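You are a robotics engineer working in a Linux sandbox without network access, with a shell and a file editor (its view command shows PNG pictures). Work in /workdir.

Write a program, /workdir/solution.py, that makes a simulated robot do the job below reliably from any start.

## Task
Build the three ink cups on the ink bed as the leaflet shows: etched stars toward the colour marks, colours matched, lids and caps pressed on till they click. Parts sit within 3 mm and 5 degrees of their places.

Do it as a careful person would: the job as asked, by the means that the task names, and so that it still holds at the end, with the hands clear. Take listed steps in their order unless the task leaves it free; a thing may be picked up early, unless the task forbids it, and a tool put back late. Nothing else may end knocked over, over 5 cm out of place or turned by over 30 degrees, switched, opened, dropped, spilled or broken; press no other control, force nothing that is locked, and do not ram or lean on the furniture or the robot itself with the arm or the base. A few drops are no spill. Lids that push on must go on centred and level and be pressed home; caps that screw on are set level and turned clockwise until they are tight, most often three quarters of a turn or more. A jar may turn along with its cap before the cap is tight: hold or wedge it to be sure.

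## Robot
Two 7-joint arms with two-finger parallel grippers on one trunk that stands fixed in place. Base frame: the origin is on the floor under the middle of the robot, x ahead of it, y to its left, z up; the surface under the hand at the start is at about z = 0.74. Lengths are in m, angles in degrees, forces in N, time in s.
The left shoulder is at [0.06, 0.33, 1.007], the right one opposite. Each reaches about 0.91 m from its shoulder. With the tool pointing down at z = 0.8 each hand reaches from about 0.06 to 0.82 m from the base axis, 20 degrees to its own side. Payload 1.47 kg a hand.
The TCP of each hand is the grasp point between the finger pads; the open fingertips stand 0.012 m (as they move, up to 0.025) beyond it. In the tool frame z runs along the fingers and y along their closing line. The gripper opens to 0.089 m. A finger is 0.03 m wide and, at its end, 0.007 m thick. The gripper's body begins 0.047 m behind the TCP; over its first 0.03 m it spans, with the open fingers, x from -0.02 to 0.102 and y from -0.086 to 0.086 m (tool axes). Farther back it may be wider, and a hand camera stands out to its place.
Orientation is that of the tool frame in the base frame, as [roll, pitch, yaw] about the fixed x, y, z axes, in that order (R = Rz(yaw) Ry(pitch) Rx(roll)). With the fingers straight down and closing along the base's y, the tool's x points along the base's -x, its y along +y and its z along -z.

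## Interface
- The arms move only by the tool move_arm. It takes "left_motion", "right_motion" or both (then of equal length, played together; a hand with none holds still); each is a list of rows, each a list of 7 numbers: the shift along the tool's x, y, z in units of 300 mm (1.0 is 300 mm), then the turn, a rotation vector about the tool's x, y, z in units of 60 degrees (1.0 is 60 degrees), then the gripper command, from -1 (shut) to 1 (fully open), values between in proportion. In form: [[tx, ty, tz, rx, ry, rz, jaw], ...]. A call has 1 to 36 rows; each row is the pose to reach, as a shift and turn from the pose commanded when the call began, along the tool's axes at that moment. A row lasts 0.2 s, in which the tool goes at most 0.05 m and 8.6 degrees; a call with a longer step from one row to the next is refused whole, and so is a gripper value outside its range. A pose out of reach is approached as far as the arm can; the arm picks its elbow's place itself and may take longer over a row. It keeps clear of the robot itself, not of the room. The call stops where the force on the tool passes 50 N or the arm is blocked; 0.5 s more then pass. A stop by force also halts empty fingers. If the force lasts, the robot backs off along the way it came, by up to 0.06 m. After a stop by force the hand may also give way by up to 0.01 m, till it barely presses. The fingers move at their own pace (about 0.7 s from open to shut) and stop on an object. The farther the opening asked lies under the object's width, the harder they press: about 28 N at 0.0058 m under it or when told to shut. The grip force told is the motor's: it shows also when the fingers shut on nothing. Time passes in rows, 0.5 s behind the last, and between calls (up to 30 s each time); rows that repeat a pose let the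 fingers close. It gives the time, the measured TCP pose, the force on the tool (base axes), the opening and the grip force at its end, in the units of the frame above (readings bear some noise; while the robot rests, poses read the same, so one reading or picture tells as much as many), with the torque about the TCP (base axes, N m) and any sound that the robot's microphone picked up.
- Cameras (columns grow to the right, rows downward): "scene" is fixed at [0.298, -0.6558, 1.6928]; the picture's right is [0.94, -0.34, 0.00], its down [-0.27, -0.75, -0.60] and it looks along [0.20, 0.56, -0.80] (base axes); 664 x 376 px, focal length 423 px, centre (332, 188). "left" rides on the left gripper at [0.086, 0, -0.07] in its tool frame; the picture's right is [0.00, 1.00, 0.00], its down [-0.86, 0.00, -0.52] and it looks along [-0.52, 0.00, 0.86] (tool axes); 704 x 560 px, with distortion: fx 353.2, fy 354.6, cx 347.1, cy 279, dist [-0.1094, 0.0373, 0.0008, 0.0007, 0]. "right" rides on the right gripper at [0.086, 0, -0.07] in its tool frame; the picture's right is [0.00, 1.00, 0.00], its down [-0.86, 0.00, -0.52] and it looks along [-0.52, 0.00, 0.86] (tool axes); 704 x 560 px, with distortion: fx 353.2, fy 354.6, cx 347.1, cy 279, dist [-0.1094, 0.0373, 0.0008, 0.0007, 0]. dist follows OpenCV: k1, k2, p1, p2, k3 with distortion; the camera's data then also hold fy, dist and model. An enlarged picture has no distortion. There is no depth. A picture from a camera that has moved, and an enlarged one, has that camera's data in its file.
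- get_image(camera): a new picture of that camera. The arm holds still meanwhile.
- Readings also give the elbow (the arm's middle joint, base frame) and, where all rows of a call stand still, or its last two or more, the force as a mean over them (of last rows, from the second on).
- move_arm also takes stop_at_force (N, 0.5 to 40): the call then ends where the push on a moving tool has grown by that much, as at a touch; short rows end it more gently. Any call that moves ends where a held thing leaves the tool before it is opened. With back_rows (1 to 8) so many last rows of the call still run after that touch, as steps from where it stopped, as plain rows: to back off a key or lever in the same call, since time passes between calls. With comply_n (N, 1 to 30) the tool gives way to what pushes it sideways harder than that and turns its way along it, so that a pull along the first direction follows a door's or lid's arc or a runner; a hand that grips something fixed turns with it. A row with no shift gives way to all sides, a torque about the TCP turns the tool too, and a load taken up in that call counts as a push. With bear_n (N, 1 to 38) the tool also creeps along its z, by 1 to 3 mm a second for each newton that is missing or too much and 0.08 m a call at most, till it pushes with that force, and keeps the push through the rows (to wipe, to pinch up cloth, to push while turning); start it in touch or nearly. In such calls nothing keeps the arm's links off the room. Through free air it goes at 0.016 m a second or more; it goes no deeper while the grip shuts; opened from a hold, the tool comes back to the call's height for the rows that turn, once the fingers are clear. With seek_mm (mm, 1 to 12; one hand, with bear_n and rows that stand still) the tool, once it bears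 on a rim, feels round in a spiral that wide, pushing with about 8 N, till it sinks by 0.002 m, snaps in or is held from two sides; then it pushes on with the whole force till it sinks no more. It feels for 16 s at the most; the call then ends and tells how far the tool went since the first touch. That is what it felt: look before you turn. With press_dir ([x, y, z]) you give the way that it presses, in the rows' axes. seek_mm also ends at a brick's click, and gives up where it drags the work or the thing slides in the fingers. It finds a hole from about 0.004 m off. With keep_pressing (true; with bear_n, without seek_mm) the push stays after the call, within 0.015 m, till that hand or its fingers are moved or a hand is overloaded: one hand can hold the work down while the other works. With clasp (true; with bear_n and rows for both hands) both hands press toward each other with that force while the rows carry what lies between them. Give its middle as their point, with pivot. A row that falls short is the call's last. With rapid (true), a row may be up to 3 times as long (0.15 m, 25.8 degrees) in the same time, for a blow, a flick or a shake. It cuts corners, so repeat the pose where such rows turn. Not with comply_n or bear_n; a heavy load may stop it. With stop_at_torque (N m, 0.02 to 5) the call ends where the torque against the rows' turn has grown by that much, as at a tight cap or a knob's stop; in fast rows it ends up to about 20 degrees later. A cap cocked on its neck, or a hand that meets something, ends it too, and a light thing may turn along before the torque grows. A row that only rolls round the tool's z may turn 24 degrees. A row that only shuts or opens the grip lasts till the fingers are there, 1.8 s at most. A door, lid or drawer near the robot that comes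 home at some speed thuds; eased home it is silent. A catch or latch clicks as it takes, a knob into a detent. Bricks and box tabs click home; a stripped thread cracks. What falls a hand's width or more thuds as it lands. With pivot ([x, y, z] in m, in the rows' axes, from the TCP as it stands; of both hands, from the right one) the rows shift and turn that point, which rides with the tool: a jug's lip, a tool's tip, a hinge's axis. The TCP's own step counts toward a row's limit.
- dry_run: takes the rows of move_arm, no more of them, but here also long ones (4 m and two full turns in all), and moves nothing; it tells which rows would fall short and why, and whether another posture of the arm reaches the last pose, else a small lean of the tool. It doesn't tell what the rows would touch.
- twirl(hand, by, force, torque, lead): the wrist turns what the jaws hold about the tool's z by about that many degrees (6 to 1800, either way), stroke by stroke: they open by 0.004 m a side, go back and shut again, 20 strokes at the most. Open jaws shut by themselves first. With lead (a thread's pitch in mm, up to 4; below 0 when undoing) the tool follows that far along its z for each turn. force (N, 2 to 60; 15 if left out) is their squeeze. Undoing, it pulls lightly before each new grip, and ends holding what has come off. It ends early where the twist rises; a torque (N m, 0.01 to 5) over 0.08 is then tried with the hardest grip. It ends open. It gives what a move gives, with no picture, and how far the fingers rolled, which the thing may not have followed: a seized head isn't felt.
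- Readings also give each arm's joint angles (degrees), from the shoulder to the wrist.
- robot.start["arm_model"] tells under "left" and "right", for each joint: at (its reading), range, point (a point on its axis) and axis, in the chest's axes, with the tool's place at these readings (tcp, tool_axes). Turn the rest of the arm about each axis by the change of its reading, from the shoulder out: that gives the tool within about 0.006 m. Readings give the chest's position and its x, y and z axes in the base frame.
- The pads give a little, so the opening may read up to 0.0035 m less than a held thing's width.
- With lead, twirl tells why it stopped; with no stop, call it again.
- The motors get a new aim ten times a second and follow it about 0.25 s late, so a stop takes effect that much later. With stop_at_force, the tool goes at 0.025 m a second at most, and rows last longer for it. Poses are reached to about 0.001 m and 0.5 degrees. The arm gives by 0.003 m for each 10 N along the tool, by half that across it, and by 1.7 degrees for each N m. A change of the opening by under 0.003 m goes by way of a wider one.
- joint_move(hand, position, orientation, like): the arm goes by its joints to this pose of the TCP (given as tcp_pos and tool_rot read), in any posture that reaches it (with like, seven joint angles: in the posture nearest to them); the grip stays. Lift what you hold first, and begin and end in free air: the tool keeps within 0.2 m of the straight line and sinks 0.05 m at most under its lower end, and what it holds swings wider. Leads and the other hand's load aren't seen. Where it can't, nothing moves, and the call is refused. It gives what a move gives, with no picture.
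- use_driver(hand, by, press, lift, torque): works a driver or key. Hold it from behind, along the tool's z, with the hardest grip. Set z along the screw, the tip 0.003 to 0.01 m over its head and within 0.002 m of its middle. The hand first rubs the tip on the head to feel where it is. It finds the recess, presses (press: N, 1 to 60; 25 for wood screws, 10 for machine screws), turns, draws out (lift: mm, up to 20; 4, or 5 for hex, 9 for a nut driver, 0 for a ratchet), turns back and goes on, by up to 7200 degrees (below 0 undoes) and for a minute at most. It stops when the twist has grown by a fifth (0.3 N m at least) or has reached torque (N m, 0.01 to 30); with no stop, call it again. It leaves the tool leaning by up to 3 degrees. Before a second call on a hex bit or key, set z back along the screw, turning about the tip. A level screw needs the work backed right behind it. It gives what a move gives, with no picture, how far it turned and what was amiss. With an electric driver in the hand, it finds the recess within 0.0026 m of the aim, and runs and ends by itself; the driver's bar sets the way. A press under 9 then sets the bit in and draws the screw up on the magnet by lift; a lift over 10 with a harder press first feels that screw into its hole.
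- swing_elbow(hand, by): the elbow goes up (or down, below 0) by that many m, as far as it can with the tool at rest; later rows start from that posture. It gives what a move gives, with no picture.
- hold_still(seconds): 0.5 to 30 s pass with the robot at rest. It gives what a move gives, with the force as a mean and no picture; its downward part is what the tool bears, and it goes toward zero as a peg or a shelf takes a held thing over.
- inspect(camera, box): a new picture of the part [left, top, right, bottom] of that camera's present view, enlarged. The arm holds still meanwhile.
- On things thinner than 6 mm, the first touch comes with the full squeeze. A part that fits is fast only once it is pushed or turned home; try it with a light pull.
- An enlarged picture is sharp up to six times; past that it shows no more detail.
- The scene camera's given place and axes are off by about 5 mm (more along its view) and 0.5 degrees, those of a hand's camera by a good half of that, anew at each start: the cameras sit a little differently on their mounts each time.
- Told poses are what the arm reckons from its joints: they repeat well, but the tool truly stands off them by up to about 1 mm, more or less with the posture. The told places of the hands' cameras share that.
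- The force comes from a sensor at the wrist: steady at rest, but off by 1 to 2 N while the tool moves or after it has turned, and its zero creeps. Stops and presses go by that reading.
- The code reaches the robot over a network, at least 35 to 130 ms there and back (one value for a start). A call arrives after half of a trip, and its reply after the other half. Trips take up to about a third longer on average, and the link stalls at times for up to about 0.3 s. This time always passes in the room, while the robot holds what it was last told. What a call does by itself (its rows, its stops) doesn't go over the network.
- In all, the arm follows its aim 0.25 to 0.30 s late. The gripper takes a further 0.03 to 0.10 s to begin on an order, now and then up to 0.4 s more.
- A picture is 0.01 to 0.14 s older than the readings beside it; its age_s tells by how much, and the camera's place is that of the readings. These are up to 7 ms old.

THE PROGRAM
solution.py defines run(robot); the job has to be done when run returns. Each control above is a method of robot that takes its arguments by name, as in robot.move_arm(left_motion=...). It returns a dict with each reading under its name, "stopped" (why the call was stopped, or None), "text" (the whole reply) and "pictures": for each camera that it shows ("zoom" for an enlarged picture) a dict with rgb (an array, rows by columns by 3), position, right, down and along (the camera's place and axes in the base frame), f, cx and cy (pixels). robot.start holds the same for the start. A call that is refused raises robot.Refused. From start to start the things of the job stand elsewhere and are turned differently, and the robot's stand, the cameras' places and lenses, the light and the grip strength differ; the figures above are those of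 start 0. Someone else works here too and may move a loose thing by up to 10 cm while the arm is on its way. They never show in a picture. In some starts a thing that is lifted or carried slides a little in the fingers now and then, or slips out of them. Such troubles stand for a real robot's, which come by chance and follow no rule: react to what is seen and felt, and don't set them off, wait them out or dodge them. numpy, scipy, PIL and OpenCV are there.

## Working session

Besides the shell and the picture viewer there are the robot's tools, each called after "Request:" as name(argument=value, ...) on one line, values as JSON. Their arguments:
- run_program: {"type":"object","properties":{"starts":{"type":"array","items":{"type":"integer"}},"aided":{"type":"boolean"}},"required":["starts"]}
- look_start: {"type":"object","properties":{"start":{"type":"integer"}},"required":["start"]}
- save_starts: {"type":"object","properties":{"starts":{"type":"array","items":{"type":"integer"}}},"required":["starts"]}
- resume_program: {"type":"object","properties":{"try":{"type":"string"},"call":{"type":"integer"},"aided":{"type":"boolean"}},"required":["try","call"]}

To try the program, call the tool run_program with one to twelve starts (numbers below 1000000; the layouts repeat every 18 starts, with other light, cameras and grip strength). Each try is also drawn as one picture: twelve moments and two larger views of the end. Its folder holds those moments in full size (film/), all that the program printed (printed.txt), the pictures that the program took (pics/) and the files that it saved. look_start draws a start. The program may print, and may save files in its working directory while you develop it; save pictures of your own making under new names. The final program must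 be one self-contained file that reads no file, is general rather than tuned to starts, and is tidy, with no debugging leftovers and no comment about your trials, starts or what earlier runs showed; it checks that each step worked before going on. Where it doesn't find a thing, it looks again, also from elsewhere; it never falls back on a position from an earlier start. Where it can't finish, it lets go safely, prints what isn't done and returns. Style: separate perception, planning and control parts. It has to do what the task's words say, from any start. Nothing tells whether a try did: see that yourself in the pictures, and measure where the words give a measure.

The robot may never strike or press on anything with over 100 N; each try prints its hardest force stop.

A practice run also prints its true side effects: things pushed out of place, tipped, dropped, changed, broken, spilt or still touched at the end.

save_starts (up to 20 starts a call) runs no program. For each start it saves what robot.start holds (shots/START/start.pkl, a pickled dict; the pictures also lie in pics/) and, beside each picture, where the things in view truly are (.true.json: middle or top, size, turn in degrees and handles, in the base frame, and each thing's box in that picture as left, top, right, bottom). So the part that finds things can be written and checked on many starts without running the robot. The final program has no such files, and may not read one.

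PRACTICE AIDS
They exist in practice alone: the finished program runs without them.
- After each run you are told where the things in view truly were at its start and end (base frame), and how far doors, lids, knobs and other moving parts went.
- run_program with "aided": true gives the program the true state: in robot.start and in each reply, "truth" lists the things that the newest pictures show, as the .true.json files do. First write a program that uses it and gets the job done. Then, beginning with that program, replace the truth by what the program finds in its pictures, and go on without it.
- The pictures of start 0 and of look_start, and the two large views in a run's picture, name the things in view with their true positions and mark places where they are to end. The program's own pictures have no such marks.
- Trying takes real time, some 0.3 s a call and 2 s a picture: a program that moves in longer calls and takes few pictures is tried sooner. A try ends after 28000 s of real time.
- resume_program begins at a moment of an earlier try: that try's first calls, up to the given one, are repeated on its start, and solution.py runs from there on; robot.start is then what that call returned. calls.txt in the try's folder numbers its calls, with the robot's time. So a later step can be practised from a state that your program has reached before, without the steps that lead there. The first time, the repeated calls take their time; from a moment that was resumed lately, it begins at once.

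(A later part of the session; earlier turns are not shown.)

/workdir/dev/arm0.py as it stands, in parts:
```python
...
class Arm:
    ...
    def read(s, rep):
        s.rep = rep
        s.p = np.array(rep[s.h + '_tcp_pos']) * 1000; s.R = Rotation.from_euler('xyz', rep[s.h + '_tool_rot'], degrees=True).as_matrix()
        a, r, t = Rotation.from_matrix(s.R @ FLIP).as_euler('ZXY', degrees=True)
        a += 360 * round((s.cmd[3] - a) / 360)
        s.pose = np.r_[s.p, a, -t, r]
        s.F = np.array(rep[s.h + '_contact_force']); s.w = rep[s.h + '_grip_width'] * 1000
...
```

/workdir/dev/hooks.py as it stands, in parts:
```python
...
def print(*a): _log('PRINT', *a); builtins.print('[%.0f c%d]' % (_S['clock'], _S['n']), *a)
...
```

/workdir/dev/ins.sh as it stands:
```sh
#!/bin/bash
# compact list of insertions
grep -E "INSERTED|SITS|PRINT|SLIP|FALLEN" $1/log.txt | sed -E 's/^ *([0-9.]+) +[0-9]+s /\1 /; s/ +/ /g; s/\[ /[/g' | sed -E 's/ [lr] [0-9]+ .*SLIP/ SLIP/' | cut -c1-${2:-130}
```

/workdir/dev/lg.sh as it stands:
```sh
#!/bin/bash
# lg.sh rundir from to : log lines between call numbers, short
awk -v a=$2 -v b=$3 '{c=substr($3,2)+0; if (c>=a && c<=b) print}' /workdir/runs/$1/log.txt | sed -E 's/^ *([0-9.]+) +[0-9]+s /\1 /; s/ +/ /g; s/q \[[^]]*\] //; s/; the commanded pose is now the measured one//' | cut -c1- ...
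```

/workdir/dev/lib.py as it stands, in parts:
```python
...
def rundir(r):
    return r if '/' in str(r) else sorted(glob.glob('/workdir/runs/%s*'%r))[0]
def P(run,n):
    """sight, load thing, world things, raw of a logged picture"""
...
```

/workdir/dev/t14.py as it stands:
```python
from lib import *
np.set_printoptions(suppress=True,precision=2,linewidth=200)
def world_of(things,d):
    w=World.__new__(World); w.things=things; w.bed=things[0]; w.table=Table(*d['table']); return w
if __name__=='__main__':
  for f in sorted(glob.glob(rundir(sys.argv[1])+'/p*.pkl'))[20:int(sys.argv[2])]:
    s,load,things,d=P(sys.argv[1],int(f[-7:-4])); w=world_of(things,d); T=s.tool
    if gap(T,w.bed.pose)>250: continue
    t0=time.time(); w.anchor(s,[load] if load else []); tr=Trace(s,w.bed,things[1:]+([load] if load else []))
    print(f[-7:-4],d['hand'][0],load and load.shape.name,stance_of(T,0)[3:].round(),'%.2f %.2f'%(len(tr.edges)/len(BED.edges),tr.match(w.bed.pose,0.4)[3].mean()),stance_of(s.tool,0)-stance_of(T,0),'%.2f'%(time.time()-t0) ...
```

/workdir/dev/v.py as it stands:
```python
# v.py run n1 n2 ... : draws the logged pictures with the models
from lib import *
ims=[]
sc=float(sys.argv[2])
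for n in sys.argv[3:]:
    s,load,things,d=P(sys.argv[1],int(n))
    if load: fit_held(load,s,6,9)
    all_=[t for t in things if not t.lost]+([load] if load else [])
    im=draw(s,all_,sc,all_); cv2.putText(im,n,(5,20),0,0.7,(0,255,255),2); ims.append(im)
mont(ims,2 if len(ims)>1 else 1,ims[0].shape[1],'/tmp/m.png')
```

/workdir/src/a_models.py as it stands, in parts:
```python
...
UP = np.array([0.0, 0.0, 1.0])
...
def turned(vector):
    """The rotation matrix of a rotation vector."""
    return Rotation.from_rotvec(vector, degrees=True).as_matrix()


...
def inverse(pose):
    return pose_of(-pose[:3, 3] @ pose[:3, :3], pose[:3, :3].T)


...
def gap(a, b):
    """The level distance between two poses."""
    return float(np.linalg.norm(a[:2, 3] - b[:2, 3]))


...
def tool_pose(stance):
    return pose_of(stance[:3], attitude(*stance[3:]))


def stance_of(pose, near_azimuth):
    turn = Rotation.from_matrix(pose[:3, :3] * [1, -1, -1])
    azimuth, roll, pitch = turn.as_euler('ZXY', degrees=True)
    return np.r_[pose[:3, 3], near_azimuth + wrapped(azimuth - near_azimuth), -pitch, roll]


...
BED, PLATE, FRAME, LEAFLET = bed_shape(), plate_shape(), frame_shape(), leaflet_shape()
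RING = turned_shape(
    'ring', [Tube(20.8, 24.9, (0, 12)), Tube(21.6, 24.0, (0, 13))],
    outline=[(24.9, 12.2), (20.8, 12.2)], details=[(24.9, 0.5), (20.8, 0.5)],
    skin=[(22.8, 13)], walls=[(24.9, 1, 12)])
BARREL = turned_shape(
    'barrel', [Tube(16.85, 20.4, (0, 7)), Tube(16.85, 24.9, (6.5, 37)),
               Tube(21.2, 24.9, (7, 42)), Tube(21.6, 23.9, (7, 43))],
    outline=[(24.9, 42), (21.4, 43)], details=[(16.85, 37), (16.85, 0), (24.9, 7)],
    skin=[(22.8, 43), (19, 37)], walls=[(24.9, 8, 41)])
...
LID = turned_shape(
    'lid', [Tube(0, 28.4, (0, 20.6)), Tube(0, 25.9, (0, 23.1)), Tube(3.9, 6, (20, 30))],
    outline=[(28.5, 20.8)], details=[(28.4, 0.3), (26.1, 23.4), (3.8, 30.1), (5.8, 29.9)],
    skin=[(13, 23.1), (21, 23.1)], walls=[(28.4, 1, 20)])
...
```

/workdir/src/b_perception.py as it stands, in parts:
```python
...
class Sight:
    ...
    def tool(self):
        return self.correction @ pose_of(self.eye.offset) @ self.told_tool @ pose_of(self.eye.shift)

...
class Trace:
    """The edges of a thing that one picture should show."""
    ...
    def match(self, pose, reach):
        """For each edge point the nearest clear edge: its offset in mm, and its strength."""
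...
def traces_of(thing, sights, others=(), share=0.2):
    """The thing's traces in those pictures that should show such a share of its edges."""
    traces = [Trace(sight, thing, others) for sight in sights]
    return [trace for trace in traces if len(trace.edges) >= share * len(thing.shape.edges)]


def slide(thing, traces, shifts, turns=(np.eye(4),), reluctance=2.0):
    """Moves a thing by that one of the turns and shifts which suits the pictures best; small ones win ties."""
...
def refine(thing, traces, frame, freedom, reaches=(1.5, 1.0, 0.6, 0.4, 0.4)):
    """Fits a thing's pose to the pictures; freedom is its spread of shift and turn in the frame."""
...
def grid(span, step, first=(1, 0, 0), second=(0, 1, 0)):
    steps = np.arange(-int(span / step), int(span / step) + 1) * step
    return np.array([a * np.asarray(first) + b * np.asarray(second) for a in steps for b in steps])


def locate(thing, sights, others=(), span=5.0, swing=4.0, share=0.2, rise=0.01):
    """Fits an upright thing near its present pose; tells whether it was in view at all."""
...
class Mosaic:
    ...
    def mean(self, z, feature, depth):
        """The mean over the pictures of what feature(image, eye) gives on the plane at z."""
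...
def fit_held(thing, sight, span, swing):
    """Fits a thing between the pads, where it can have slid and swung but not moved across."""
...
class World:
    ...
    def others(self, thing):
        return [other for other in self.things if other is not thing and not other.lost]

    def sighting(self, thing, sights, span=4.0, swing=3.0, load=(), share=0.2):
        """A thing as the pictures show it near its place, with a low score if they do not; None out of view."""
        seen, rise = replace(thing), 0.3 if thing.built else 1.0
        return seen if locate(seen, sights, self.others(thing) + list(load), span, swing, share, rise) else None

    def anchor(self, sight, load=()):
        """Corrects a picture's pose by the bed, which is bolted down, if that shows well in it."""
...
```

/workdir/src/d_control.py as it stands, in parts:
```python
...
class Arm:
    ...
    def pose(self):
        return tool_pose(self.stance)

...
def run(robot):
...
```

View /tmp/m.png

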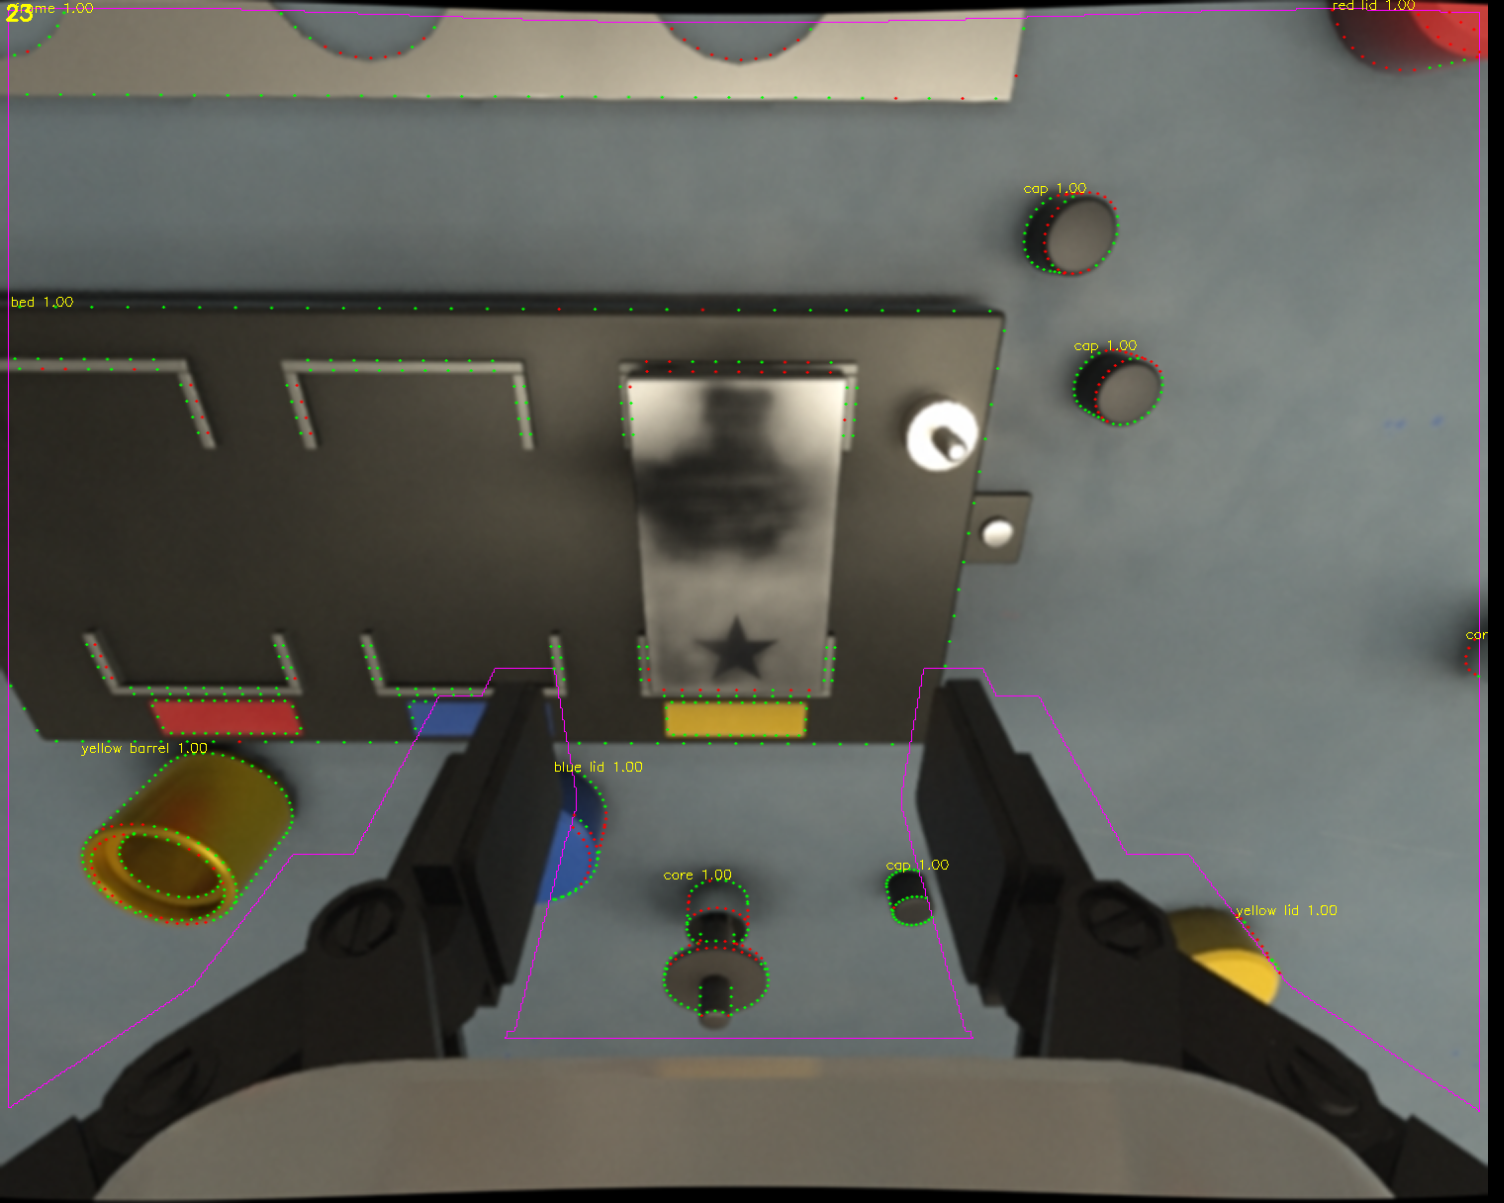

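```bash
cd /workdir/dev; cat > rel.py <<'E'
from t14 import *
import re
from multiprocessing import Pool
NAME={'plate':'etched plate','frame':'cup frame','ring':'doctor ring','barrel':'cup barrel','core':'magnet core','lid':'cup lid','cap':'filler cap'}
BASE={'plate':BED,'frame':BED,'ring':FRAME,'barrel':RING,'core':BARREL,'lid':BARREL,'cap':LID}
def true_of(t,d):
    o=[1000*np.array(x['centre']) for x in d['truth'] if x['name']==NAME[t.shape.name] and np.linalg.norm(1000*np.array(x['centre'])-t.middle)<15 and x['tilt']<3]
    return o[0] if o else None
def one(run):
    out=[]; L=open(rundir(run)+'/log.txt').read().split('\n')
    for i,l in enumerate(L):
        if '  insert [' not in l: continue
        n=[int(x.split()[-1]) for x in L[:i] if 'picture' in x][-1]
        touch=[x for x in L[i:i+5] if 'stop_at_force' in x]
        s,load,things,d=P(run,n); w=world_of(things,d); hold=inverse(s.tool)@load.pose
        w.anchor(s,[load]); load.pose=s.tool@hold; nom=load.middle
        if not fit_held(load,s,6,9): continue
        off=w.bed.pose[:3,3]-np.r_[np.round(w.bed.pose[:2,3]/50)*50,756]
        th=true_of(load,d)
        if th is None: continue
        A=turned(stance_of(s.tool,0)[3]*UP); be=np.full(3,np.nan); te=np.full(3,np.nan)
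        if BASE[load.shape.name] is not BED:
            b=min([t for t in things if t.shape is BASE[load.shape.name] and t.built],key=lambda t:gap(t.pose,load.pose))
            seen=w.sighting(b,[s],3,0.5,[load]); tb=true_of(b,d)
            if seen is not None and tb is not None: be=(seen.middle-off-tb)@A
        m=touch and re.search(r'err \[([^]]*)\]',touch[0])
        if m: te=np.array(m.group(1).split(),float)-off@A
        out.append((load.shape.name,d['hand'],run[-2:],stance_of(s.tool,0)[4],(load.middle-off-th)@A,(nom-off-th)@A,be,te))
    return out
if __name__=='__main__':
    runs=[r.split('/')[-1] for p in sys.argv[1:] for r in sorted(glob.glob('/workdir/runs/%s*'%p))]
    R=sum(Pool(8).map(one,runs),[]); pickle.dump(R,open('/tmp/rel.pkl','wb'))
    def st(X): X=np.array(X); return '%s sd %s'%(np.nanmean(X,0).round(1),np.nanstd(X,0).round(1))
    import warnings; warnings.simplefilter('ignore')
    for key in (0,1,2):
        for k in dict.fromkeys(r[key] for r in R):
            S=[r for r in R if r[key]==k]; print('%-6s %3d'%(k,len(S)),'held',st([r[4] for r in S]),'| nom',st([r[5] for r in S]),'| base',st([r[6][:2] for r in S]),'| touch',st([r[7] for r in S]))
E
nproc; time python3 rel.py 021
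```

```text
2
plate   24 held [-0.2 -0.2 -0.1] sd [0.3 0.3 0.5] | nom [-0.1 -0.2 -0.2] sd [0.8 0.4 0.6] | base [nan nan] sd [nan nan] | touch [-0.2 -0.2  0.1] sd [0.8 1.  0.5]
frame    8 held [-0.1  0.3  0.4] sd [0.5 0.6 0.9] | nom [-0.6  0.2  0.4] sd [1.  0.7 0.9] | base [nan nan] sd [nan nan] | touch [-0.4 -0.1  0.9] sd [1.  1.  1.3]
ring    47 held [ 0.1 -0.1 -0. ] sd [0.9 0.5 0.6] | nom [-0.2 -0.2  0. ] sd [1.6 0.5 0.7] | base [-0.3 -0.5] sd [0.5 0.4] | touch [ 0.9 -0.2  0.1] sd [1.4 0.7 0.7]
barrel  45 held [ 0.1 -0.2  0.1] sd [1.  0.7 0.8] | nom [ 0.1 -0.2 -0. ] sd [1.2 0.7 1.4] | base [ 2.1 -5.3] sd [5.1 4.9] | touch [-0.1 -1.4  0.3] sd [1.4 1.3 1. ]
core    44 held [-1.  -0.1 -0.6] sd [0.9 0.7 1.1] | nom [-0.7 -0.  -0.6] sd [1.1 0.7 1.3] | base [ 0.3 -0.2] sd [0.6 0.6] | touch [-1.4  0.4 -0.3] sd [1.5 1.4 0.9]
lid     17 held [ 0.  -0.4 -0.1] sd [1.  0.6 1. ] | nom [ 0.5 -0.4 -0.1] sd [1.4 0.6 1. ] | base [ 0.3 -0.4] sd [0.6 0.5] | touch [-0.7 -0.6  0.1] sd [1.4 1.3 1. ]
right  108 held [-0.3 -0.1 -0.2] sd [1.  0.6 0.9] | nom [-0.3 -0.1 -0.2] sd [1.4 0.6 1.1] | base [ 1.  -3.2] sd [4.  4.4] | touch [-0.3 -0.4  0.2] sd [1.8 1.6 1. ]
left    77 held [-0.1 -0.2 -0. ] sd [0.9 0.6 0.8] | nom [-0.1 -0.2 -0.1] sd [1.2 0.6 1.2] | base [ 0.2 -0.4] sd [0.7 0.5] | touch [-0.2 -0.3 -0.1] sd [1.2 0.8 0.7]
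t0      16 held [-0.3 -0.1  0.1] sd [0.9 0.6 0.8] | nom [-0.1 -0.   0.2] sd [1.  0.6 1. ] | base [-0.  -0.3] sd [0.7 0.6] | touch [-0.3 -1.  -0. ] sd [1.1 0.5 0.8]
t1      39 held [-0.9  0.1 -0.6] sd [0.9 0.5 0.9] | nom [-0.8  0.1 -0.7] sd [1.  0.5 0.8] | base [0.2 0. ] sd [0.6 0.6] | touch [-1.2  0.7 -0.3] sd [1.2 1.1 0.7]
10      17 held [ 0.1 -0.   0.3] sd [1.  0.6 0.8] | nom [ 1.4 -0.  -0.2] sd [1.2 0.5 1.2] | base [ 0.  -0.3] sd [0.5 0.5] | touch [-1.8 -0.6  0.6] sd [1.4 0.6 0.8]
12      44 held [ 0.1 -0.2  0.1] sd [1.  0.6 0.9] | nom [ 0.4 -0.2  0.1] sd [1.2 0.6 1.4] | base [ 2.7 -6.4] sd [5.5 4.8] | touch [-0.4 -1.9  0.4] sd [1.5 1.  1.2]
t2      16 held [ 0.1 -0.8  0.4] sd [0.8 0.6 0.9] | nom [-0.4 -0.9  0.4] sd [1.  0.6 1.5] | base [ 0.2 -0.9] sd [0.7 0.4] | touch [0.8 0.7 0.5] sd [1.1 0.8 0.8]
t3      16 held [-0.1 -0.  -0.1] sd [1.  0.5 0.8] | nom [-0.  -0.  -0.1] sd [1.1 0.6 0.9] | base [ 0.  -0.2] sd [0.5 0.4] | touch [-0.3  0.7 -0.3] sd [1.  0.7 0.7]
t5      29 held [-0.3 -0.1 -0.4] sd [0.5 0.4 0.6] | nom [-1.  -0.2 -0.2] sd [0.8 0.4 0.7] | base [-0.4 -0.5] sd [0.2 0.3] | touch [ 1.3 -0.4 -0.1] sd [1.2 0.6 0.7]
t7       8 held [-0.2  0.1 -0.1] sd [0.8 0.5 0.6] | nom [-1.1  0.1 -0.2] sd [1.3 0.5 0.7] | base [-0.1 -0.3] sd [0.6 0.3] | touch [ 1.   0.2 -0.2] sd [0.9 0.3 0.5]
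real	0m9.461s
user	0m16.644s
sys	0m1.331s
```

```bash
cd /workdir; python3 - <<'E'
import pickle,numpy as np
np.set_printoptions(suppress=True,precision=1,linewidth=200)
for r in pickle.load(open('/tmp/rel.pkl','rb')):
    if r[2]=='10': print(r[0],r[1],'%.0f'%r[3],*r[4:])
E
grep -m1 " bed " runs/021_start10/log.txt | cut -c1-120; grep mount runs/021_start10/log.txt; n=$(grep -m2 "INSERTED ring" runs/021_start10/log.txt | tail -1 | awk '{print substr($3,2)}'); dev/lg.sh 021_start10 $((n-8)) $n 230
```

```text
plate right 0 [-0.1  0.   0.8] [ 0.1 -0.1  0.8] [nan nan nan] [-2.4 -0.4  1. ]
plate left 0 [ 0.  -0.3 -0.5] [ 1.1 -0.2 -1.2] [nan nan nan] [-1.2 -0.5  0.5]
plate left 0 [-0.2 -0.5  0. ] [ 1.  -0.4 -0.6] [nan nan nan] [-1.  -0.9  0.4]
frame right 10 [ 0.5 -0.1  1.6] [ 0.1 -0.2  1.4] [nan nan nan] [-1.4  0.2  1.6]
ring right -0 [0.2 0.5 0.5] [2.  0.5 0.1] [-0.9 -0.1 -0.1] [-2.9 -0.7  1.2]
ring right -1 [1.8 0.  1.1] [ 4.5 -0.1  2. ] [-0.1 -0.4  0.3] [-2.3 -0.5  1.2]
ring left 0 [-1.4 -0.9  0.1] [-0.1 -0.8 -0.4] [-0.6 -0.8  0.2] [-2.1 -1.1  0.5]
ring left 0 [1.9 0.7 0.7] [ 3.1  0.7 -0.3] [ 1.2 -0.2  0.3] [1.2 0.1 1. ]
barrel left 10 [-0.1 -1.2  0.7] [ 0.7 -1.1 -0.3] [-0.3 -0.9  0.5] [-0.7 -1.6  0.5]
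barrel left 0 [-0.4 -0.5 -0.6] [ 0.8 -0.5 -1.2] [-0.1 -0.7  0.4] [-1.4 -1.3 -0.2]
barrel left -0 [1.1 0.6 0.3] [ 2.6  0.7 -0.7] [0.4 0.5 0.5] [ 0.1 -0.6  1.5]
core right 10 [-0.4  0.2  0.1] [ 1.2  0.3 -1.4] [ 0.1 -0.4  0.5] [-4.   0.3  1.4]
core right -0 [ 0.  -0.8  0.9] [ 2.3 -0.7  0.3] [ 0.1 -0.7  0.5] [-4.1  0.   0.9]
core right 0 [-1.6  0.1 -1.4] [ 0.4  0.3 -2.7] [0.3 0.8 0.5] [-3.2 -0.5 -0.8]
lid right 10 [-0.5  0.6 -1.1] [ 1.1  0.5 -1.5] [0.1 0.2 0.5] [-2.6 -0.1 -0.7]
lid right -0 [1.4 0.1 1.9] [2.7 0.  1.3] [ 0.4 -0.9  0.6] [-0.6 -1.6  1.6]
lid right 10 [-0.4  0.7  0.5] [0.8 0.6 0.6] [-0.1  0.1  0.6] [-2.4 -0.5 -0.3]
  72.2   98s c42 bed [650.4  -0.  755.3  -0.    0.   -0. ] ['red', 'blue', 'yellow'] [('bed', [650.0, -0.0], 0.45), ('pl
  72.2   98s c42 left mount [-2.  -1.8 -0.2 -0.2  0.2 -0.3] shift [-1.4  0.3  0.4] offset [0.4 0.2 0.4]
  72.2   98s c42 right mount [ 0.9 -4.4  1.2 -0.1 -0.4  0.3] shift [-1.6  0.7 -0.2] offset [-0.4 -0.2 -0.4]
308.9 c125 r 6 [668.3 -88.8 813.8 -9.8 2.3 0.2] dev [-0.4 0.4 -0.9] w61.9 F [-0.3 0.1 0. ] e1176 dt2.1 
310.9 c126 r 7 {'stop_at_force': 4.0} [668.7 -88.5 795. -9.9 2.4 0.2] dev [-0. 0.7 0.3] w61.9 F [-0.2 0. -0.2] e1169 dt2.0 
312.5 c127 r 1 [668.6 -88.8 794.8 -9.8 2.3 0.1] dev [-0.1 0.4 0.1] w49.6 F [ 0.3 -0.2 0.3] e1169 dt1.6 
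314.9 c128 r 9 [670.3 -88.2 878.6 20.2 -0.1 0.2] dev [0.2 0.4 0.7] w49.6 F [ 0.3 -0.3 -0.7] e1182 dt2.4 err [ 0.4 -0.2 1.3] tilt 2
314.9 c129 picture 38
314.9 c129 drift [-1.7 -0.9 -1.5 -0.2 0.4 0.1]
314.9 c129 held ring True 0.75 [-2.5 -0.1 0.9 0. -2. -0. ]
314.9 c129 seen frame [672.6 -0.6 766.3] 0.70 -0.2 [-0.5 -0. ]
314.9 c129 insert [671.1 -88. 794.1 20.2 2. -0. ]
316.9 c130 r 6 [670.6 -88.4 804.7 20. 1.9 0. ] dev [-0.5 -0.4 -0.4] w49.6 F [-0.1 -0.5 -0.4] e1168 dt2.0 err [-2.7 -1.1 0.4] tilt 1
318.6 c131 r 5 {'stop_at_force': 4.0} [672.1 -87.8 798.8 20. 2. 0. ] dev [1. 0.2 7.7] w49.6 F [-0.2 0. 0.5] e1165 dt1.7 STOP err [-1.9 -0.7 0.5] tilt 0
320.8 c132 r 8 {'bear_n': 5} [672.2 -87.8 798.7 20. 2.1 0.1] dev [ 1.3 0.3 -0.1] w49.6 F [-1.5 -0.5 4. ] e1165 dt2.2 err [-1.8 -0.7 0.4] tilt 1
337.6 c133 r 3 {'bear_n': 7, 'seek_mm': 4} [668.5 -89.6 794.4 20.8 2. -0.2] dev [-3.7 -1.8 -4.3] w49.6 F [5.1 0.3 4.1] e1168 dt16.8 ['the right tool went since the first touch: [-0.0037, -0.0018, -0.0043]'] err [-2.4 -0.4 -0.9] ti
337.6 c133 INSERTED ring True off [-2.5 -1.6 0.3 0.7 -0. -0.1] lean 2 dt 22.7
```

```bash
cd /workdir/dev; cat > t17.py <<'E'
from rel import *
for n in (36,38,41,44):
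  s,load,things,d=P('021_start10',n); w=world_of(things,d); T=s.tool
  if not load: continue
  print(n,load,'true',true_of(load,d),'nom',load.middle, 'tool',stance_of(T,0))
  for dr in (np.zeros(6),np.array([-1.7,-0.9,-1.5,-0.2,0.4,0.1])):
    s.correction=np.eye(4); s.correction=tool_pose(stance_of(T,0)+dr)@inverse(T)
    w.anchor(s,[load]); tr=Trace(s,w.bed,things[1:]+[load]); print('  ',stance_of(s.tool,0)-stance_of(T,0),len(tr.edges)/len(BED.edges),tr.match(w.bed.pose,0.4)[3].mean())
E
python3 t17.py; grep -E "drift|picture" ../runs/021_start10/log.txt | grep -A1 -E "picture (2[0-9]|3[0-9])$" | grep drift | cut -c12-80 | head -20; python3 v.py 021_start10 1.5 38
```

```text
38 ring true [670. -88. 856.] nom [673.89 -86.26 858.14] tool [673.83 -86.15 879.43  20.26  -0.41  -0.33]
   [ 0.86 -0.3  -0.81  0.06 -0.17  0.11] 0.40816326530612246 0.8145463165151405
   [-2.01 -0.86 -1.24 -0.15  0.47  0.08] 0.4260204081632653 0.7795614262669591
41 ring true [669.  -1. 858.] nom [670.7   -1.39 857.4 ] tool [671.15  -1.38 879.57  -0.31   0.2   -0.04]
   [-1.42 -0.45 -0.44 -0.02  0.17  0.05] 0.3137755102040816 0.7876579670173406
   [-2.04 -0.76  0.14 -0.08  0.5   0.12] 0.32142857142857145 0.7771878094597784
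44 ring true [667.  87. 857.] nom [669.45  86.47 855.84] tool [669.75  86.47 877.01 -20.31   0.3   -0.3 ]
   [ 1.2   0.11  0.15  0.02 -0.27 -0.02] 0.42091836734693877 0.8651854743474807
   [-1.7  -0.09 -0.45  0.04  0.35  0.16] 0.42091836734693877 0.8692803145509748
s c49   drift [-0.5 -0.2 -0.2 -0.   0.2  0. ]
s c56   drift [-0.5 -0.6 -1.  -0.   0.2  0.2]
s c59   drift [ 0. -0. -0.  0. -0.  0.]
s c64   drift [-0.4  0.1 -0.3  0.  -0.   0. ]
s c71   drift [-0.1 -0.2 -0.2  0.  -0.   0.1]
s c73   drift [-0.  0.  0.  0. -0.  0.]
s c78   drift [-0.3 -0.  -0.4  0.   0.  -0. ]
s c85   drift [-0.4  0.  -0.3 -0.   0.1 -0. ]
s c88   drift [-0.5 -0.6 -1.  -0.   0.2  0.2]
s c93   drift [ 0.2 -0.9 -0.9 -0.1  0.2  0.2]
s c101   drift [-0.7 -1.1 -1.6 -0.1  0.1  0.1]
s c104   drift [-0.7 -0.4 -1.3 -0.1  0.2  0.1]
s c109   drift [-1.5 -0.8 -1.5 -0.1  0.3  0.1]
s c116   drift [-1.3 -0.6 -1.4 -0.1  0.3  0. ]
s c118   drift [-2.2 -1.1 -1.4 -0.1  0.5  0.1]
s c120   drift [-0.4 -1.5 -1.1 -0.1  0.5  0. ]
s c122   drift [-1.5 -0.5 -1.5 -0.1  0.2  0.3]
s c124   drift [-1.7 -0.8 -1.4 -0.1  0.3  0.3]
s c129   drift [-1.7 -0.9 -1.5 -0.2  0.4  0.1]
s c137   drift [-1.7 -0.9 -1.4 -0.1  0.4  0.1]
```

View /tmp/m.png

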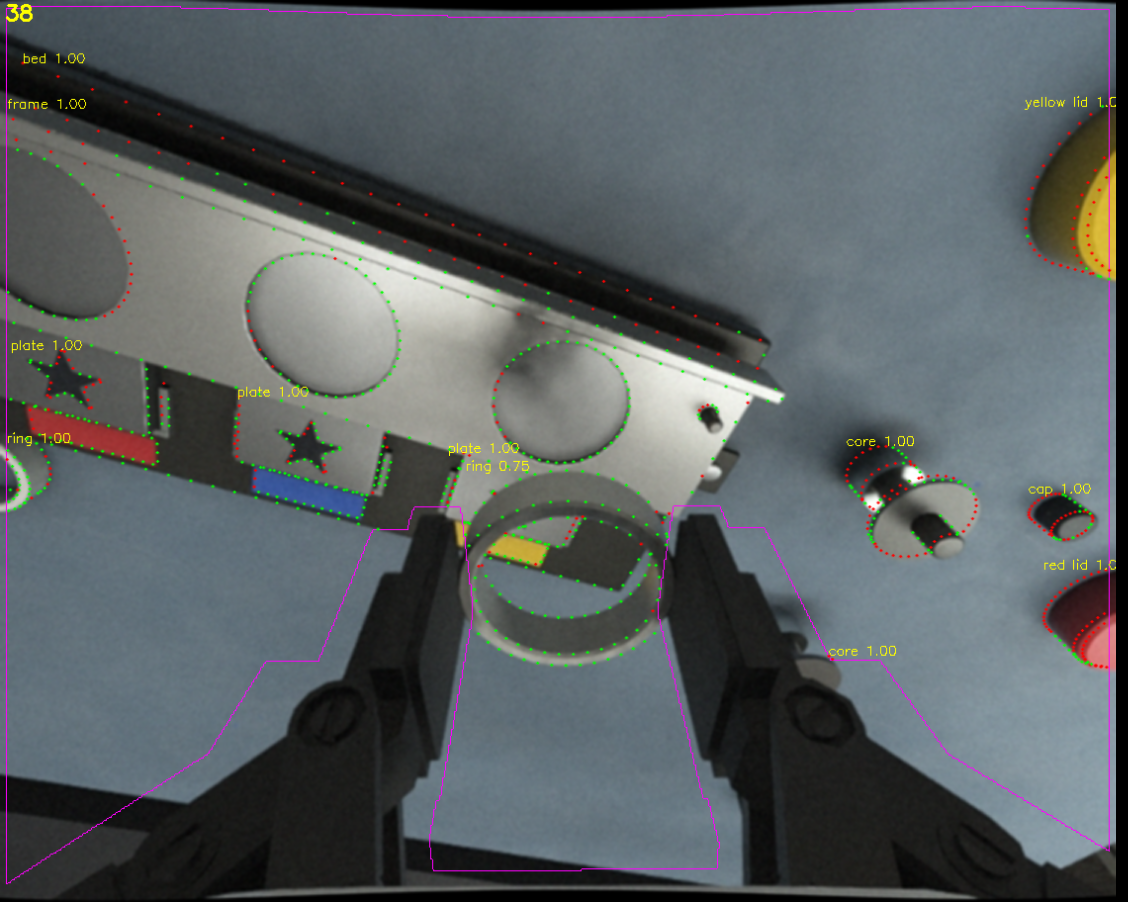

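```bash
cd /workdir/dev; cat > rel2.py <<'E'
from rel import *
def anchor_t(w,s,load,free,sl=True):
    seen=replace(w.bed); tr=traces_of(seen,[s],w.others(w.bed)+[load],0.12)
    if tr:
        if sl: slide(seen,tr,np.vstack([grid(2.25,0.75)+z*UP for z in (-1.5,0,1.5)]),reluctance=8.0)
        refine(seen,tr,s.tool,free)
        if seen.score>0.55: s.correction=w.bed.pose@inverse(seen.pose)@s.correction
V={'none':None,'trans':(1,1,1,.001,.001,.001),'trans.4':(.3,.3,.3,.001,.001,.001),'rot.03':(1,1,1,.03,.03,.03),'rot.3':(2,2,2,.3,.3,.3)}
def one(run):
    out=[]; L=open(rundir(run)+'/log.txt').read().split('\n'); done=set()
    for i,l in enumerate(L):
        if '  insert [' not in l: continue
        n=[int(x.split()[-1]) for x in L[:i] if 'picture' in x][-1]
        s,load0,things,d=P(run,n); w=world_of(things,d); hold=inverse(s.tool)@load0.pose
        key=(load0.shape.name,round(load0.pose[1,3]/44))
        if key in done: continue
        done.add(key); row={}
        for v,free in V.items():
            s.correction=np.eye(4); load=replace(load0)
            if free: anchor_t(w,s,load,free)
            load.pose=s.tool@hold
            if not fit_held(load,s,6,9): continue
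            th=true_of(load,d); B=BASE[load.shape.name]
            if th is None: continue
            A=turned(stance_of(s.tool,0)[3]*UP)
            b=min([t for t in things if t.shape is B and t.built],key=lambda t:gap(t.pose,load.pose))
            tb=np.r_[np.round(w.bed.pose[:2,3]/50)*50,756]-b.pose[:3,3]+b.middle if B is BED else true_of(b,d)
            seen=replace(b)
            if not locate(seen,[s],w.others(b)+[load],3,0.5,0.2,0.01) or tb is None: continue
            e=((load.middle-seen.middle)-(th-tb))@A
            if abs(e).max()<6: row[v]=e
        if len(row)==len(V): out.append((load.shape.name,run[-2:],row))
    return out
if __name__=='__main__':
    runs=[r.split('/')[-1] for p in sys.argv[1:] for r in sorted(glob.glob('/workdir/runs/%s*'%p))]
    R=sum(Pool(2).map(one,runs),[])
    for key in (0,1,None):
        for k in dict.fromkeys(r[key] for r in R) if key is not None else ['all']:
            S=[r for r in R if key is None or r[key]==k]
            print('%-6s %3d'%(k,len(S)),' | '.join('%s %s±%s'%(v,*[f([r[2][v] for r in S],0).round(1) for f in (np.mean,np.std)]) for v in V).replace('  ',' '))
E
time python3 rel2.py 021 016
```

```text
plate   27 none [-0.1 -0.1 -0. ]±[0.4 0.4 0.5] | trans [-0.1 -0.1 -0. ]±[0.3 0.4 0.5] | trans.4 [-0.1 -0.1 0.1]±[0.4 0.4 0.6] | rot.03 [-0.1 -0.1 -0. ]±[0.3 0.4 0.5] | rot.3 [-0.2 -0.1 -0. ]±[0.4 0.3 0.5]
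ring    22 none [0.6 0.3 0.6]±[0.6 0.5 0.7] | trans [0.6 0.4 0.4]±[0.5 0.5 0.6] | trans.4 [0.6 0.3 0.4]±[0.5 0.5 0.4] | rot.03 [0.6 0.4 0.4]±[0.5 0.5 0.6] | rot.3 [0.7 0.4 0.4]±[0.6 0.4 0.4]
barrel  18 none [-0.  0.1 -0.2]±[0.4 0.4 0.5] | trans [-0.3 0.1 -0.5]±[0.9 0.5 0.8] | trans.4 [-0.3 0.1 -0.4]±[0.8 0.7 0.6] | rot.03 [-0.3 0.1 -0.5]±[0.9 0.5 0.8] | rot.3 [-0.3 -0. -0.6]±[0.9 0.5 0.7]
core    16 none [-0.7 0. -0.1]±[0.5 0.6 1.1] | trans [-0.7 0. -0.3]±[0.6 0.6 1.5] | trans.4 [-0.7 0. -0.3]±[0.6 0.6 1.3] | rot.03 [-0.7 0. -0.3]±[0.6 0.6 1.5] | rot.3 [-0.7 -0.1 -0.4]±[0.7 0.5 1.3]
lid     14 none [-0.2 0.1 -0.2]±[0.5 0.6 0.8] | trans [-0.1 0.1 -0.2]±[0.4 0.6 1. ] | trans.4 [-0.2 0.1 -0.3]±[0.4 0.6 0.8] | rot.03 [-0.1 0.1 -0.2]±[0.4 0.6 1. ] | rot.3 [-0.1 0.1 -0.3]±[0.6 0.5 0.9]
frame    5 none [-0.4 0.3 0.3]±[0.7 0.4 0.3] | trans [-0.4 0.5 0.2]±[0.6 0.6 0.9] | trans.4 [-0.3 0.4 0.3]±[0.5 0.5 0.8] | rot.03 [-0.4 0.5 0.2]±[0.6 0.6 0.9] | rot.3 [-0.3 0.5 0.1]±[0.5 0.6 0.9]
t0      15 none [-0.1 0.1 0.1]±[0.7 0.5 0.6] | trans [-0.2 0.1 -0.2]±[0.7 0.4 1. ] | trans.4 [-0.2 0.1 -0.1]±[0.7 0.4 0.9] | rot.03 [-0.2 0.1 -0.2]±[0.7 0.5 1. ] | rot.3 [-0.3 0.1 -0.2]±[0.8 0.5 0.9]
t1      10 none [0. 0.5 0.2]±[0.8 0.3 0.4] | trans [-0.1 0.3 -0.1]±[0.7 0.5 0.7] | trans.4 [ 0.  0.4 -0.1]±[0.7 0.4 0.8] | rot.03 [-0.1 0.3 -0.1]±[0.7 0.5 0.7] | rot.3 [ 0.  0.2 -0. ]±[0.8 0.4 0.7]
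10      15 none [0.3 0.3 0.7]±[0.6 0.5 0.8] | trans [ 0.  0.3 -0. ]±[0.7 0.5 1. ] | trans.4 [0.1 0.3 0.2]±[0.6 0.5 0.9] | rot.03 [ 0.  0.2 -0. ]±[0.7 0.5 1. ] | rot.3 [-0.  0.2 -0.1]±[0.8 0.5 0.9]
12      15 none [-0.2 -0.1 -0.4]±[0.6 0.5 0.4] | trans [-0.2 -0.2 -0. ]±[1. 0.6 0.9] | trans.4 [-0.3 -0.2 -0.2]±[1. 0.6 0.6] | rot.03 [-0.2 -0.2 -0. ]±[1. 0.6 0.8] | rot.3 [-0.1 -0.1 -0.1]±[1.1 0.6 0.8]
t2      15 none [-0.1 -0.1 0.2]±[0.6 0.5 1.1] | trans [ 0. -0.1 0.2]±[0.6 0.4 1. ] | trans.4 [-0.1 -0.1 0. ]±[0.6 0.6 1. ] | rot.03 [-0. -0.1 0.2]±[0.6 0.4 1. ] | rot.3 [ 0. -0.1 0.1]±[0.6 0.3 1. ]
t3      16 none [-0.1 0.1 -0.1]±[0.6 0.6 0.6] | trans [-0.1 0.1 -0.3]±[0.7 0.6 1. ] | trans.4 [-0.1 0.1 -0.2]±[0.6 0.6 0.8] | rot.03 [-0.1 0.1 -0.3]±[0.7 0.6 1. ] | rot.3 [-0.1 0.1 -0.4]±[0.8 0.6 0.9]
t5       5 none [ 0.1 -0. -0.1]±[0.2 0.5 0.7] | trans [-0.  0.1 -0.5]±[0.2 0.5 0.6] | trans.4 [ 0.  0.1 -0.4]±[0.2 0.5 0.6] | rot.03 [-0.  0.1 -0.5]±[0.2 0.5 0.6] | rot.3 [-0.2 0.1 -0.4]±[0.2 0.5 0.6]
t7       8 none [-0.2 0.1 0. ]±[0.5 0.5 0.4] | trans [-0.2 0.2 -0. ]±[0.6 0.6 0.8] | trans.4 [-0.1 0.1 0.1]±[0.5 0.5 0.6] | rot.03 [-0.2 0.2 -0. ]±[0.6 0.6 0.8] | rot.3 [-0.2 0.3 -0.2]±[0.6 0.5 0.7]
t6       3 none [-0.1 0.3 -0.8]±[0.4 0.2 0.2] | trans [0.2 0.2 0.1]±[0.2 0.2 0.4] | trans.4 [0.3 0.2 0.1]±[0.2 0.1 0.5] | rot.03 [0.2 0.2 0.1]±[0.2 0.1 0.4] | rot.3 [ 0.1 0.1 -0. ]±[0.3 0.1 0.3]
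all    102 none [-0.  0.1 0.1]±[0.6 0.5 0.8] | trans [-0.1 0.1 -0.1]±[0.7 0.5 0.9] | trans.4 [-0.1 0.1 -0.1]±[0.7 0.6 0.8] | rot.03 [-0.1 0.1 -0.1]±[0.7 0.5 0.9] | rot.3 [-0.1 0.1 -0.1]±[0.8 0.5 0.9]
real	0m17.343s
user	0m30.245s
sys	0m1.127s
```

```bash
cd /workdir; sed -n '/c15[3-9] /p;/c160 /p' runs/021_start7/log.txt | sed -E 's/^ *([0-9.]+) +[0-9]+s /\1 /; s/ +/ /g' | cut -c1-400 | tail -14; echo; dev/lg.sh 021_start3 266 270 250 | grep -v "PRINT" | uniq | head -12; echo;  dev/ins.sh runs/021_start12 | sed -n 13,32p
```

```text
302.1 c157 picture 44
302.1 c157 drift [-1. -0. 0.2 -0. 0.3 -0.1]
302.1 c157 seen yellow barrel [669.4 -88.2 770.9] 0.82 0.0 [-0.1 0.1]
302.1 c157 SITS yellow barrel True [ 0.2 0.2 0.1 0.2 -0.6 0. ] score 0.84 1.0
302.1 c157 SITS yellow barrel True [ 0.2 0.2 0.1 0.2 -0.6 0. ] score 0.61 1.0
302.1 c157 STEP the barrel of the middle cup
302.1 c157 take blue barrel [748.2 336. 738.9] left cost 0.8 pick [748.2 336. 783.5 0. 0. 0. ] put [668.5 -0.3 815.5 -30.1 -0. 0. ] 
306.6 c158 r 17 [ 348.8 -427.8 999.5 -0.2 10.1 -0. ] dev [-1.5 1.2 -0.5] w62.4 F [ 0.2 -0.3 -0.3] q [-63 -51 32 148 32 73 -48] e1226 dt4.5 
309.6 c159 l 18 [601.7 368.1 998.7 -0.4 4.1 0.1] dev [-146.6 32.2 130.2] w62.4 F [-0.1 -0.1 0.2] q [ 168 -57 -141 29 147 -95 -174] e1132 dt3.0 ['left hand out of reach, approached as far as the arm can: row 9 (row 9: joint 6, 7 at its end (1 is at the shoulder); short by 0.039 m and 1.0 degrees)'] 
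309.6 c159 PRINT the barrel of the middle cup: the hand fell short of its goal
309.6 c159 take blue barrel [748.2 336. 738.9] left cost 0.8 pick [748.2 336. 783.5 0. 0. 0. ] put [668.5 -0.3 815.5 -30.1 -0. 0. ] 
310.7 c160 l 11 [602.1 367.8 998.4 -0.3 4.1 0.1] dev [-146.2 31.9 129.9] w62.4 F [-0.2 0.2 0.1] q [ 168 -58 -140 28 146 -96 -174] e1129 dt1.1 ['left hand out of reach, approached as far as the arm can: row 2 (row 2: joint 6, 7 at its end (1 is at the shoulder); short by 0.036 m and 1.0 degrees)'] 
310.7 c160 PRINT the barrel of the middle cup: the hand fell short of its goal
310.7 c160 take blue barrel [748.2 336. 738.9] left cost 0.8 pick [748.2 336. 783.5 0. 0. 0. ] put [668.5 -0.3 815.5 -30.1 -0. 0. ] 

516.9 c266 l 3 {'bear_n': 7, 'seek_mm': 4} [672.6 12.1 831.2 -29.5 -0.6 0.2] dev [ 1.1 1.1 -6.3] w56.0 F [ 0.2 -1. -0.9] e1107 dt9.7 STOP ['the left tool went since the first touch: [0.0009, 0.0013, -0.0063]', 'heard: snap', 'stopped in row 3 (left h
516.9 c266 INSERTED lid True off [ 1. 0.6 -0.7 0.4 -0.2 0.2] lean -0 dt 16.2
517.8 c267 l 1 [672.5 12.5 831.7 -29.5 -0.6 0.3] dev [-0.1 0.4 0.5] w69.5 F [0.2 0.2 0.4] e1108 dt0.9 
519.2 c268 l 4 [672.5 13.4 916.7 -29.5 -0.6 0.5] dev [0. 0.9 0. ] w69.5 F [ 0.2 0.4 -0.1] e1120 dt1.4 
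519.2 c269 picture 70
519.2 c269 drift [-1.5 0.1 -1.2 -0.1 0.1 0.2]
519.2 c269 seen yellow lid [671. 11.7 808. ] 0.74 0.0 [-0.3 0.9]
519.2 c269 SITS yellow lid True [-0.3 1. -0.1 0.2 -0.2 0. ] score 0.73 1.0
519.2 c269 SITS yellow lid True [-0.3 1. -0.1 0.2 -0.2 0. ] score 0.65 1.0
519.2 c269 STEP the cap of the left cup
519.2 c269 take cap [ 483.1 -316.7 739. ] left cost 4.3 pick [ 482.6 -315.5 770.1 -70. 20. 0. ] put [668.7 187.7 863.1 -10. 20. 0. ] 
531.5 c270 l 18 [ 349.6 428.7 1001.3 0. 10. 0.2] dev [-0.5 -0.2 1.3] w69.5 F [0.1 0.4 0. ] e1249 dt12.3 

254.3 c120 INSERTED ring True off [1.1 -1. -0.4 0.3 -0.5 -0.5] lean 0 dt 13.5
256.7 c123 SITS ring True [1.1 1.5 -0.7 1.4 0. -0. ] score 0.80 1.0
256.7 c123 SITS ring True [1.1 1.5 -0.7 1.4 0. -0. ] score 0.76 1.0
297.1 c135 INSERTED ring True off [1.5 -0.5 0.9 2.5 1.8 -0. ] lean 0 dt 22.6
300.8 c139 SITS ring True [0.2 0.8 -1.2 1. 0.2 -0. ] score 0.76 1.0
300.8 c139 SITS ring True [0.2 0.8 -1.2 1. 0.2 -0. ] score 0.80 1.0
321.2 c148 INSERTED ring True off [-0.2 0. 0.9 -0. -0. -0.2] lean 0 dt 4.4
323.5 c151 SITS ring True [-0.7 0.6 -0.2 1. -0.6 -0. ] score 0.68 1.0
323.5 c151 SITS ring True [-0.7 0.6 -0.2 1. -0.6 -0. ] score 0.81 1.0
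349.0 c162 INSERTED barrel True off [-3.9 0.3 -0.9 -0.5 0.1 -0. ] lean 10 dt 13.7
351.5 c165 SITS yellow barrel False [-3.4 2.3 -0.5 0.4 0.1 -0. ] score 0.82 1.0
362.3 c171 FALLEN yellow barrel [668.9 -85.1 770.6] 15 (array([669. , -84.8, 771.1, 0.6, -0.2, 0.1]), np.float64(0.811032411306431
362.3 c171 SITS yellow barrel False [-3.3 2.6 -0. 0.6 -0.2 0. ] score 0.72 1.0
385.9 c181 INSERTED barrel False off [0.5 0.5 11.6 0.2 -0.2 -0.1] lean 1 dt 3.3
390.6 c185 INSERTED barrel False off [-0.1 0.2 11.1 -0.3 0. -0.1] lean 1 dt 3.2
395.4 c189 INSERTED barrel False off [0.5 0.7 10.8 0. -0.1 0.1] lean 1 dt 3.3
400.1 c193 INSERTED barrel False off [-0.3 0.5 10.7 0. 0.1 0.2] lean 1 dt 3.2
400.1 c193 PRINT the barrel of the right cup: the yellow barrel did not go home
418.0 c205 SLIP barrel [([0.764, 0.366, 0.761], 0), ([0.702, 0.47, 0.761], 0), ([0.522, -0.079, 0.761], 0)]
418.0 c205 PRINT the barrel of the right cup: the part slipped out of the fingers
```

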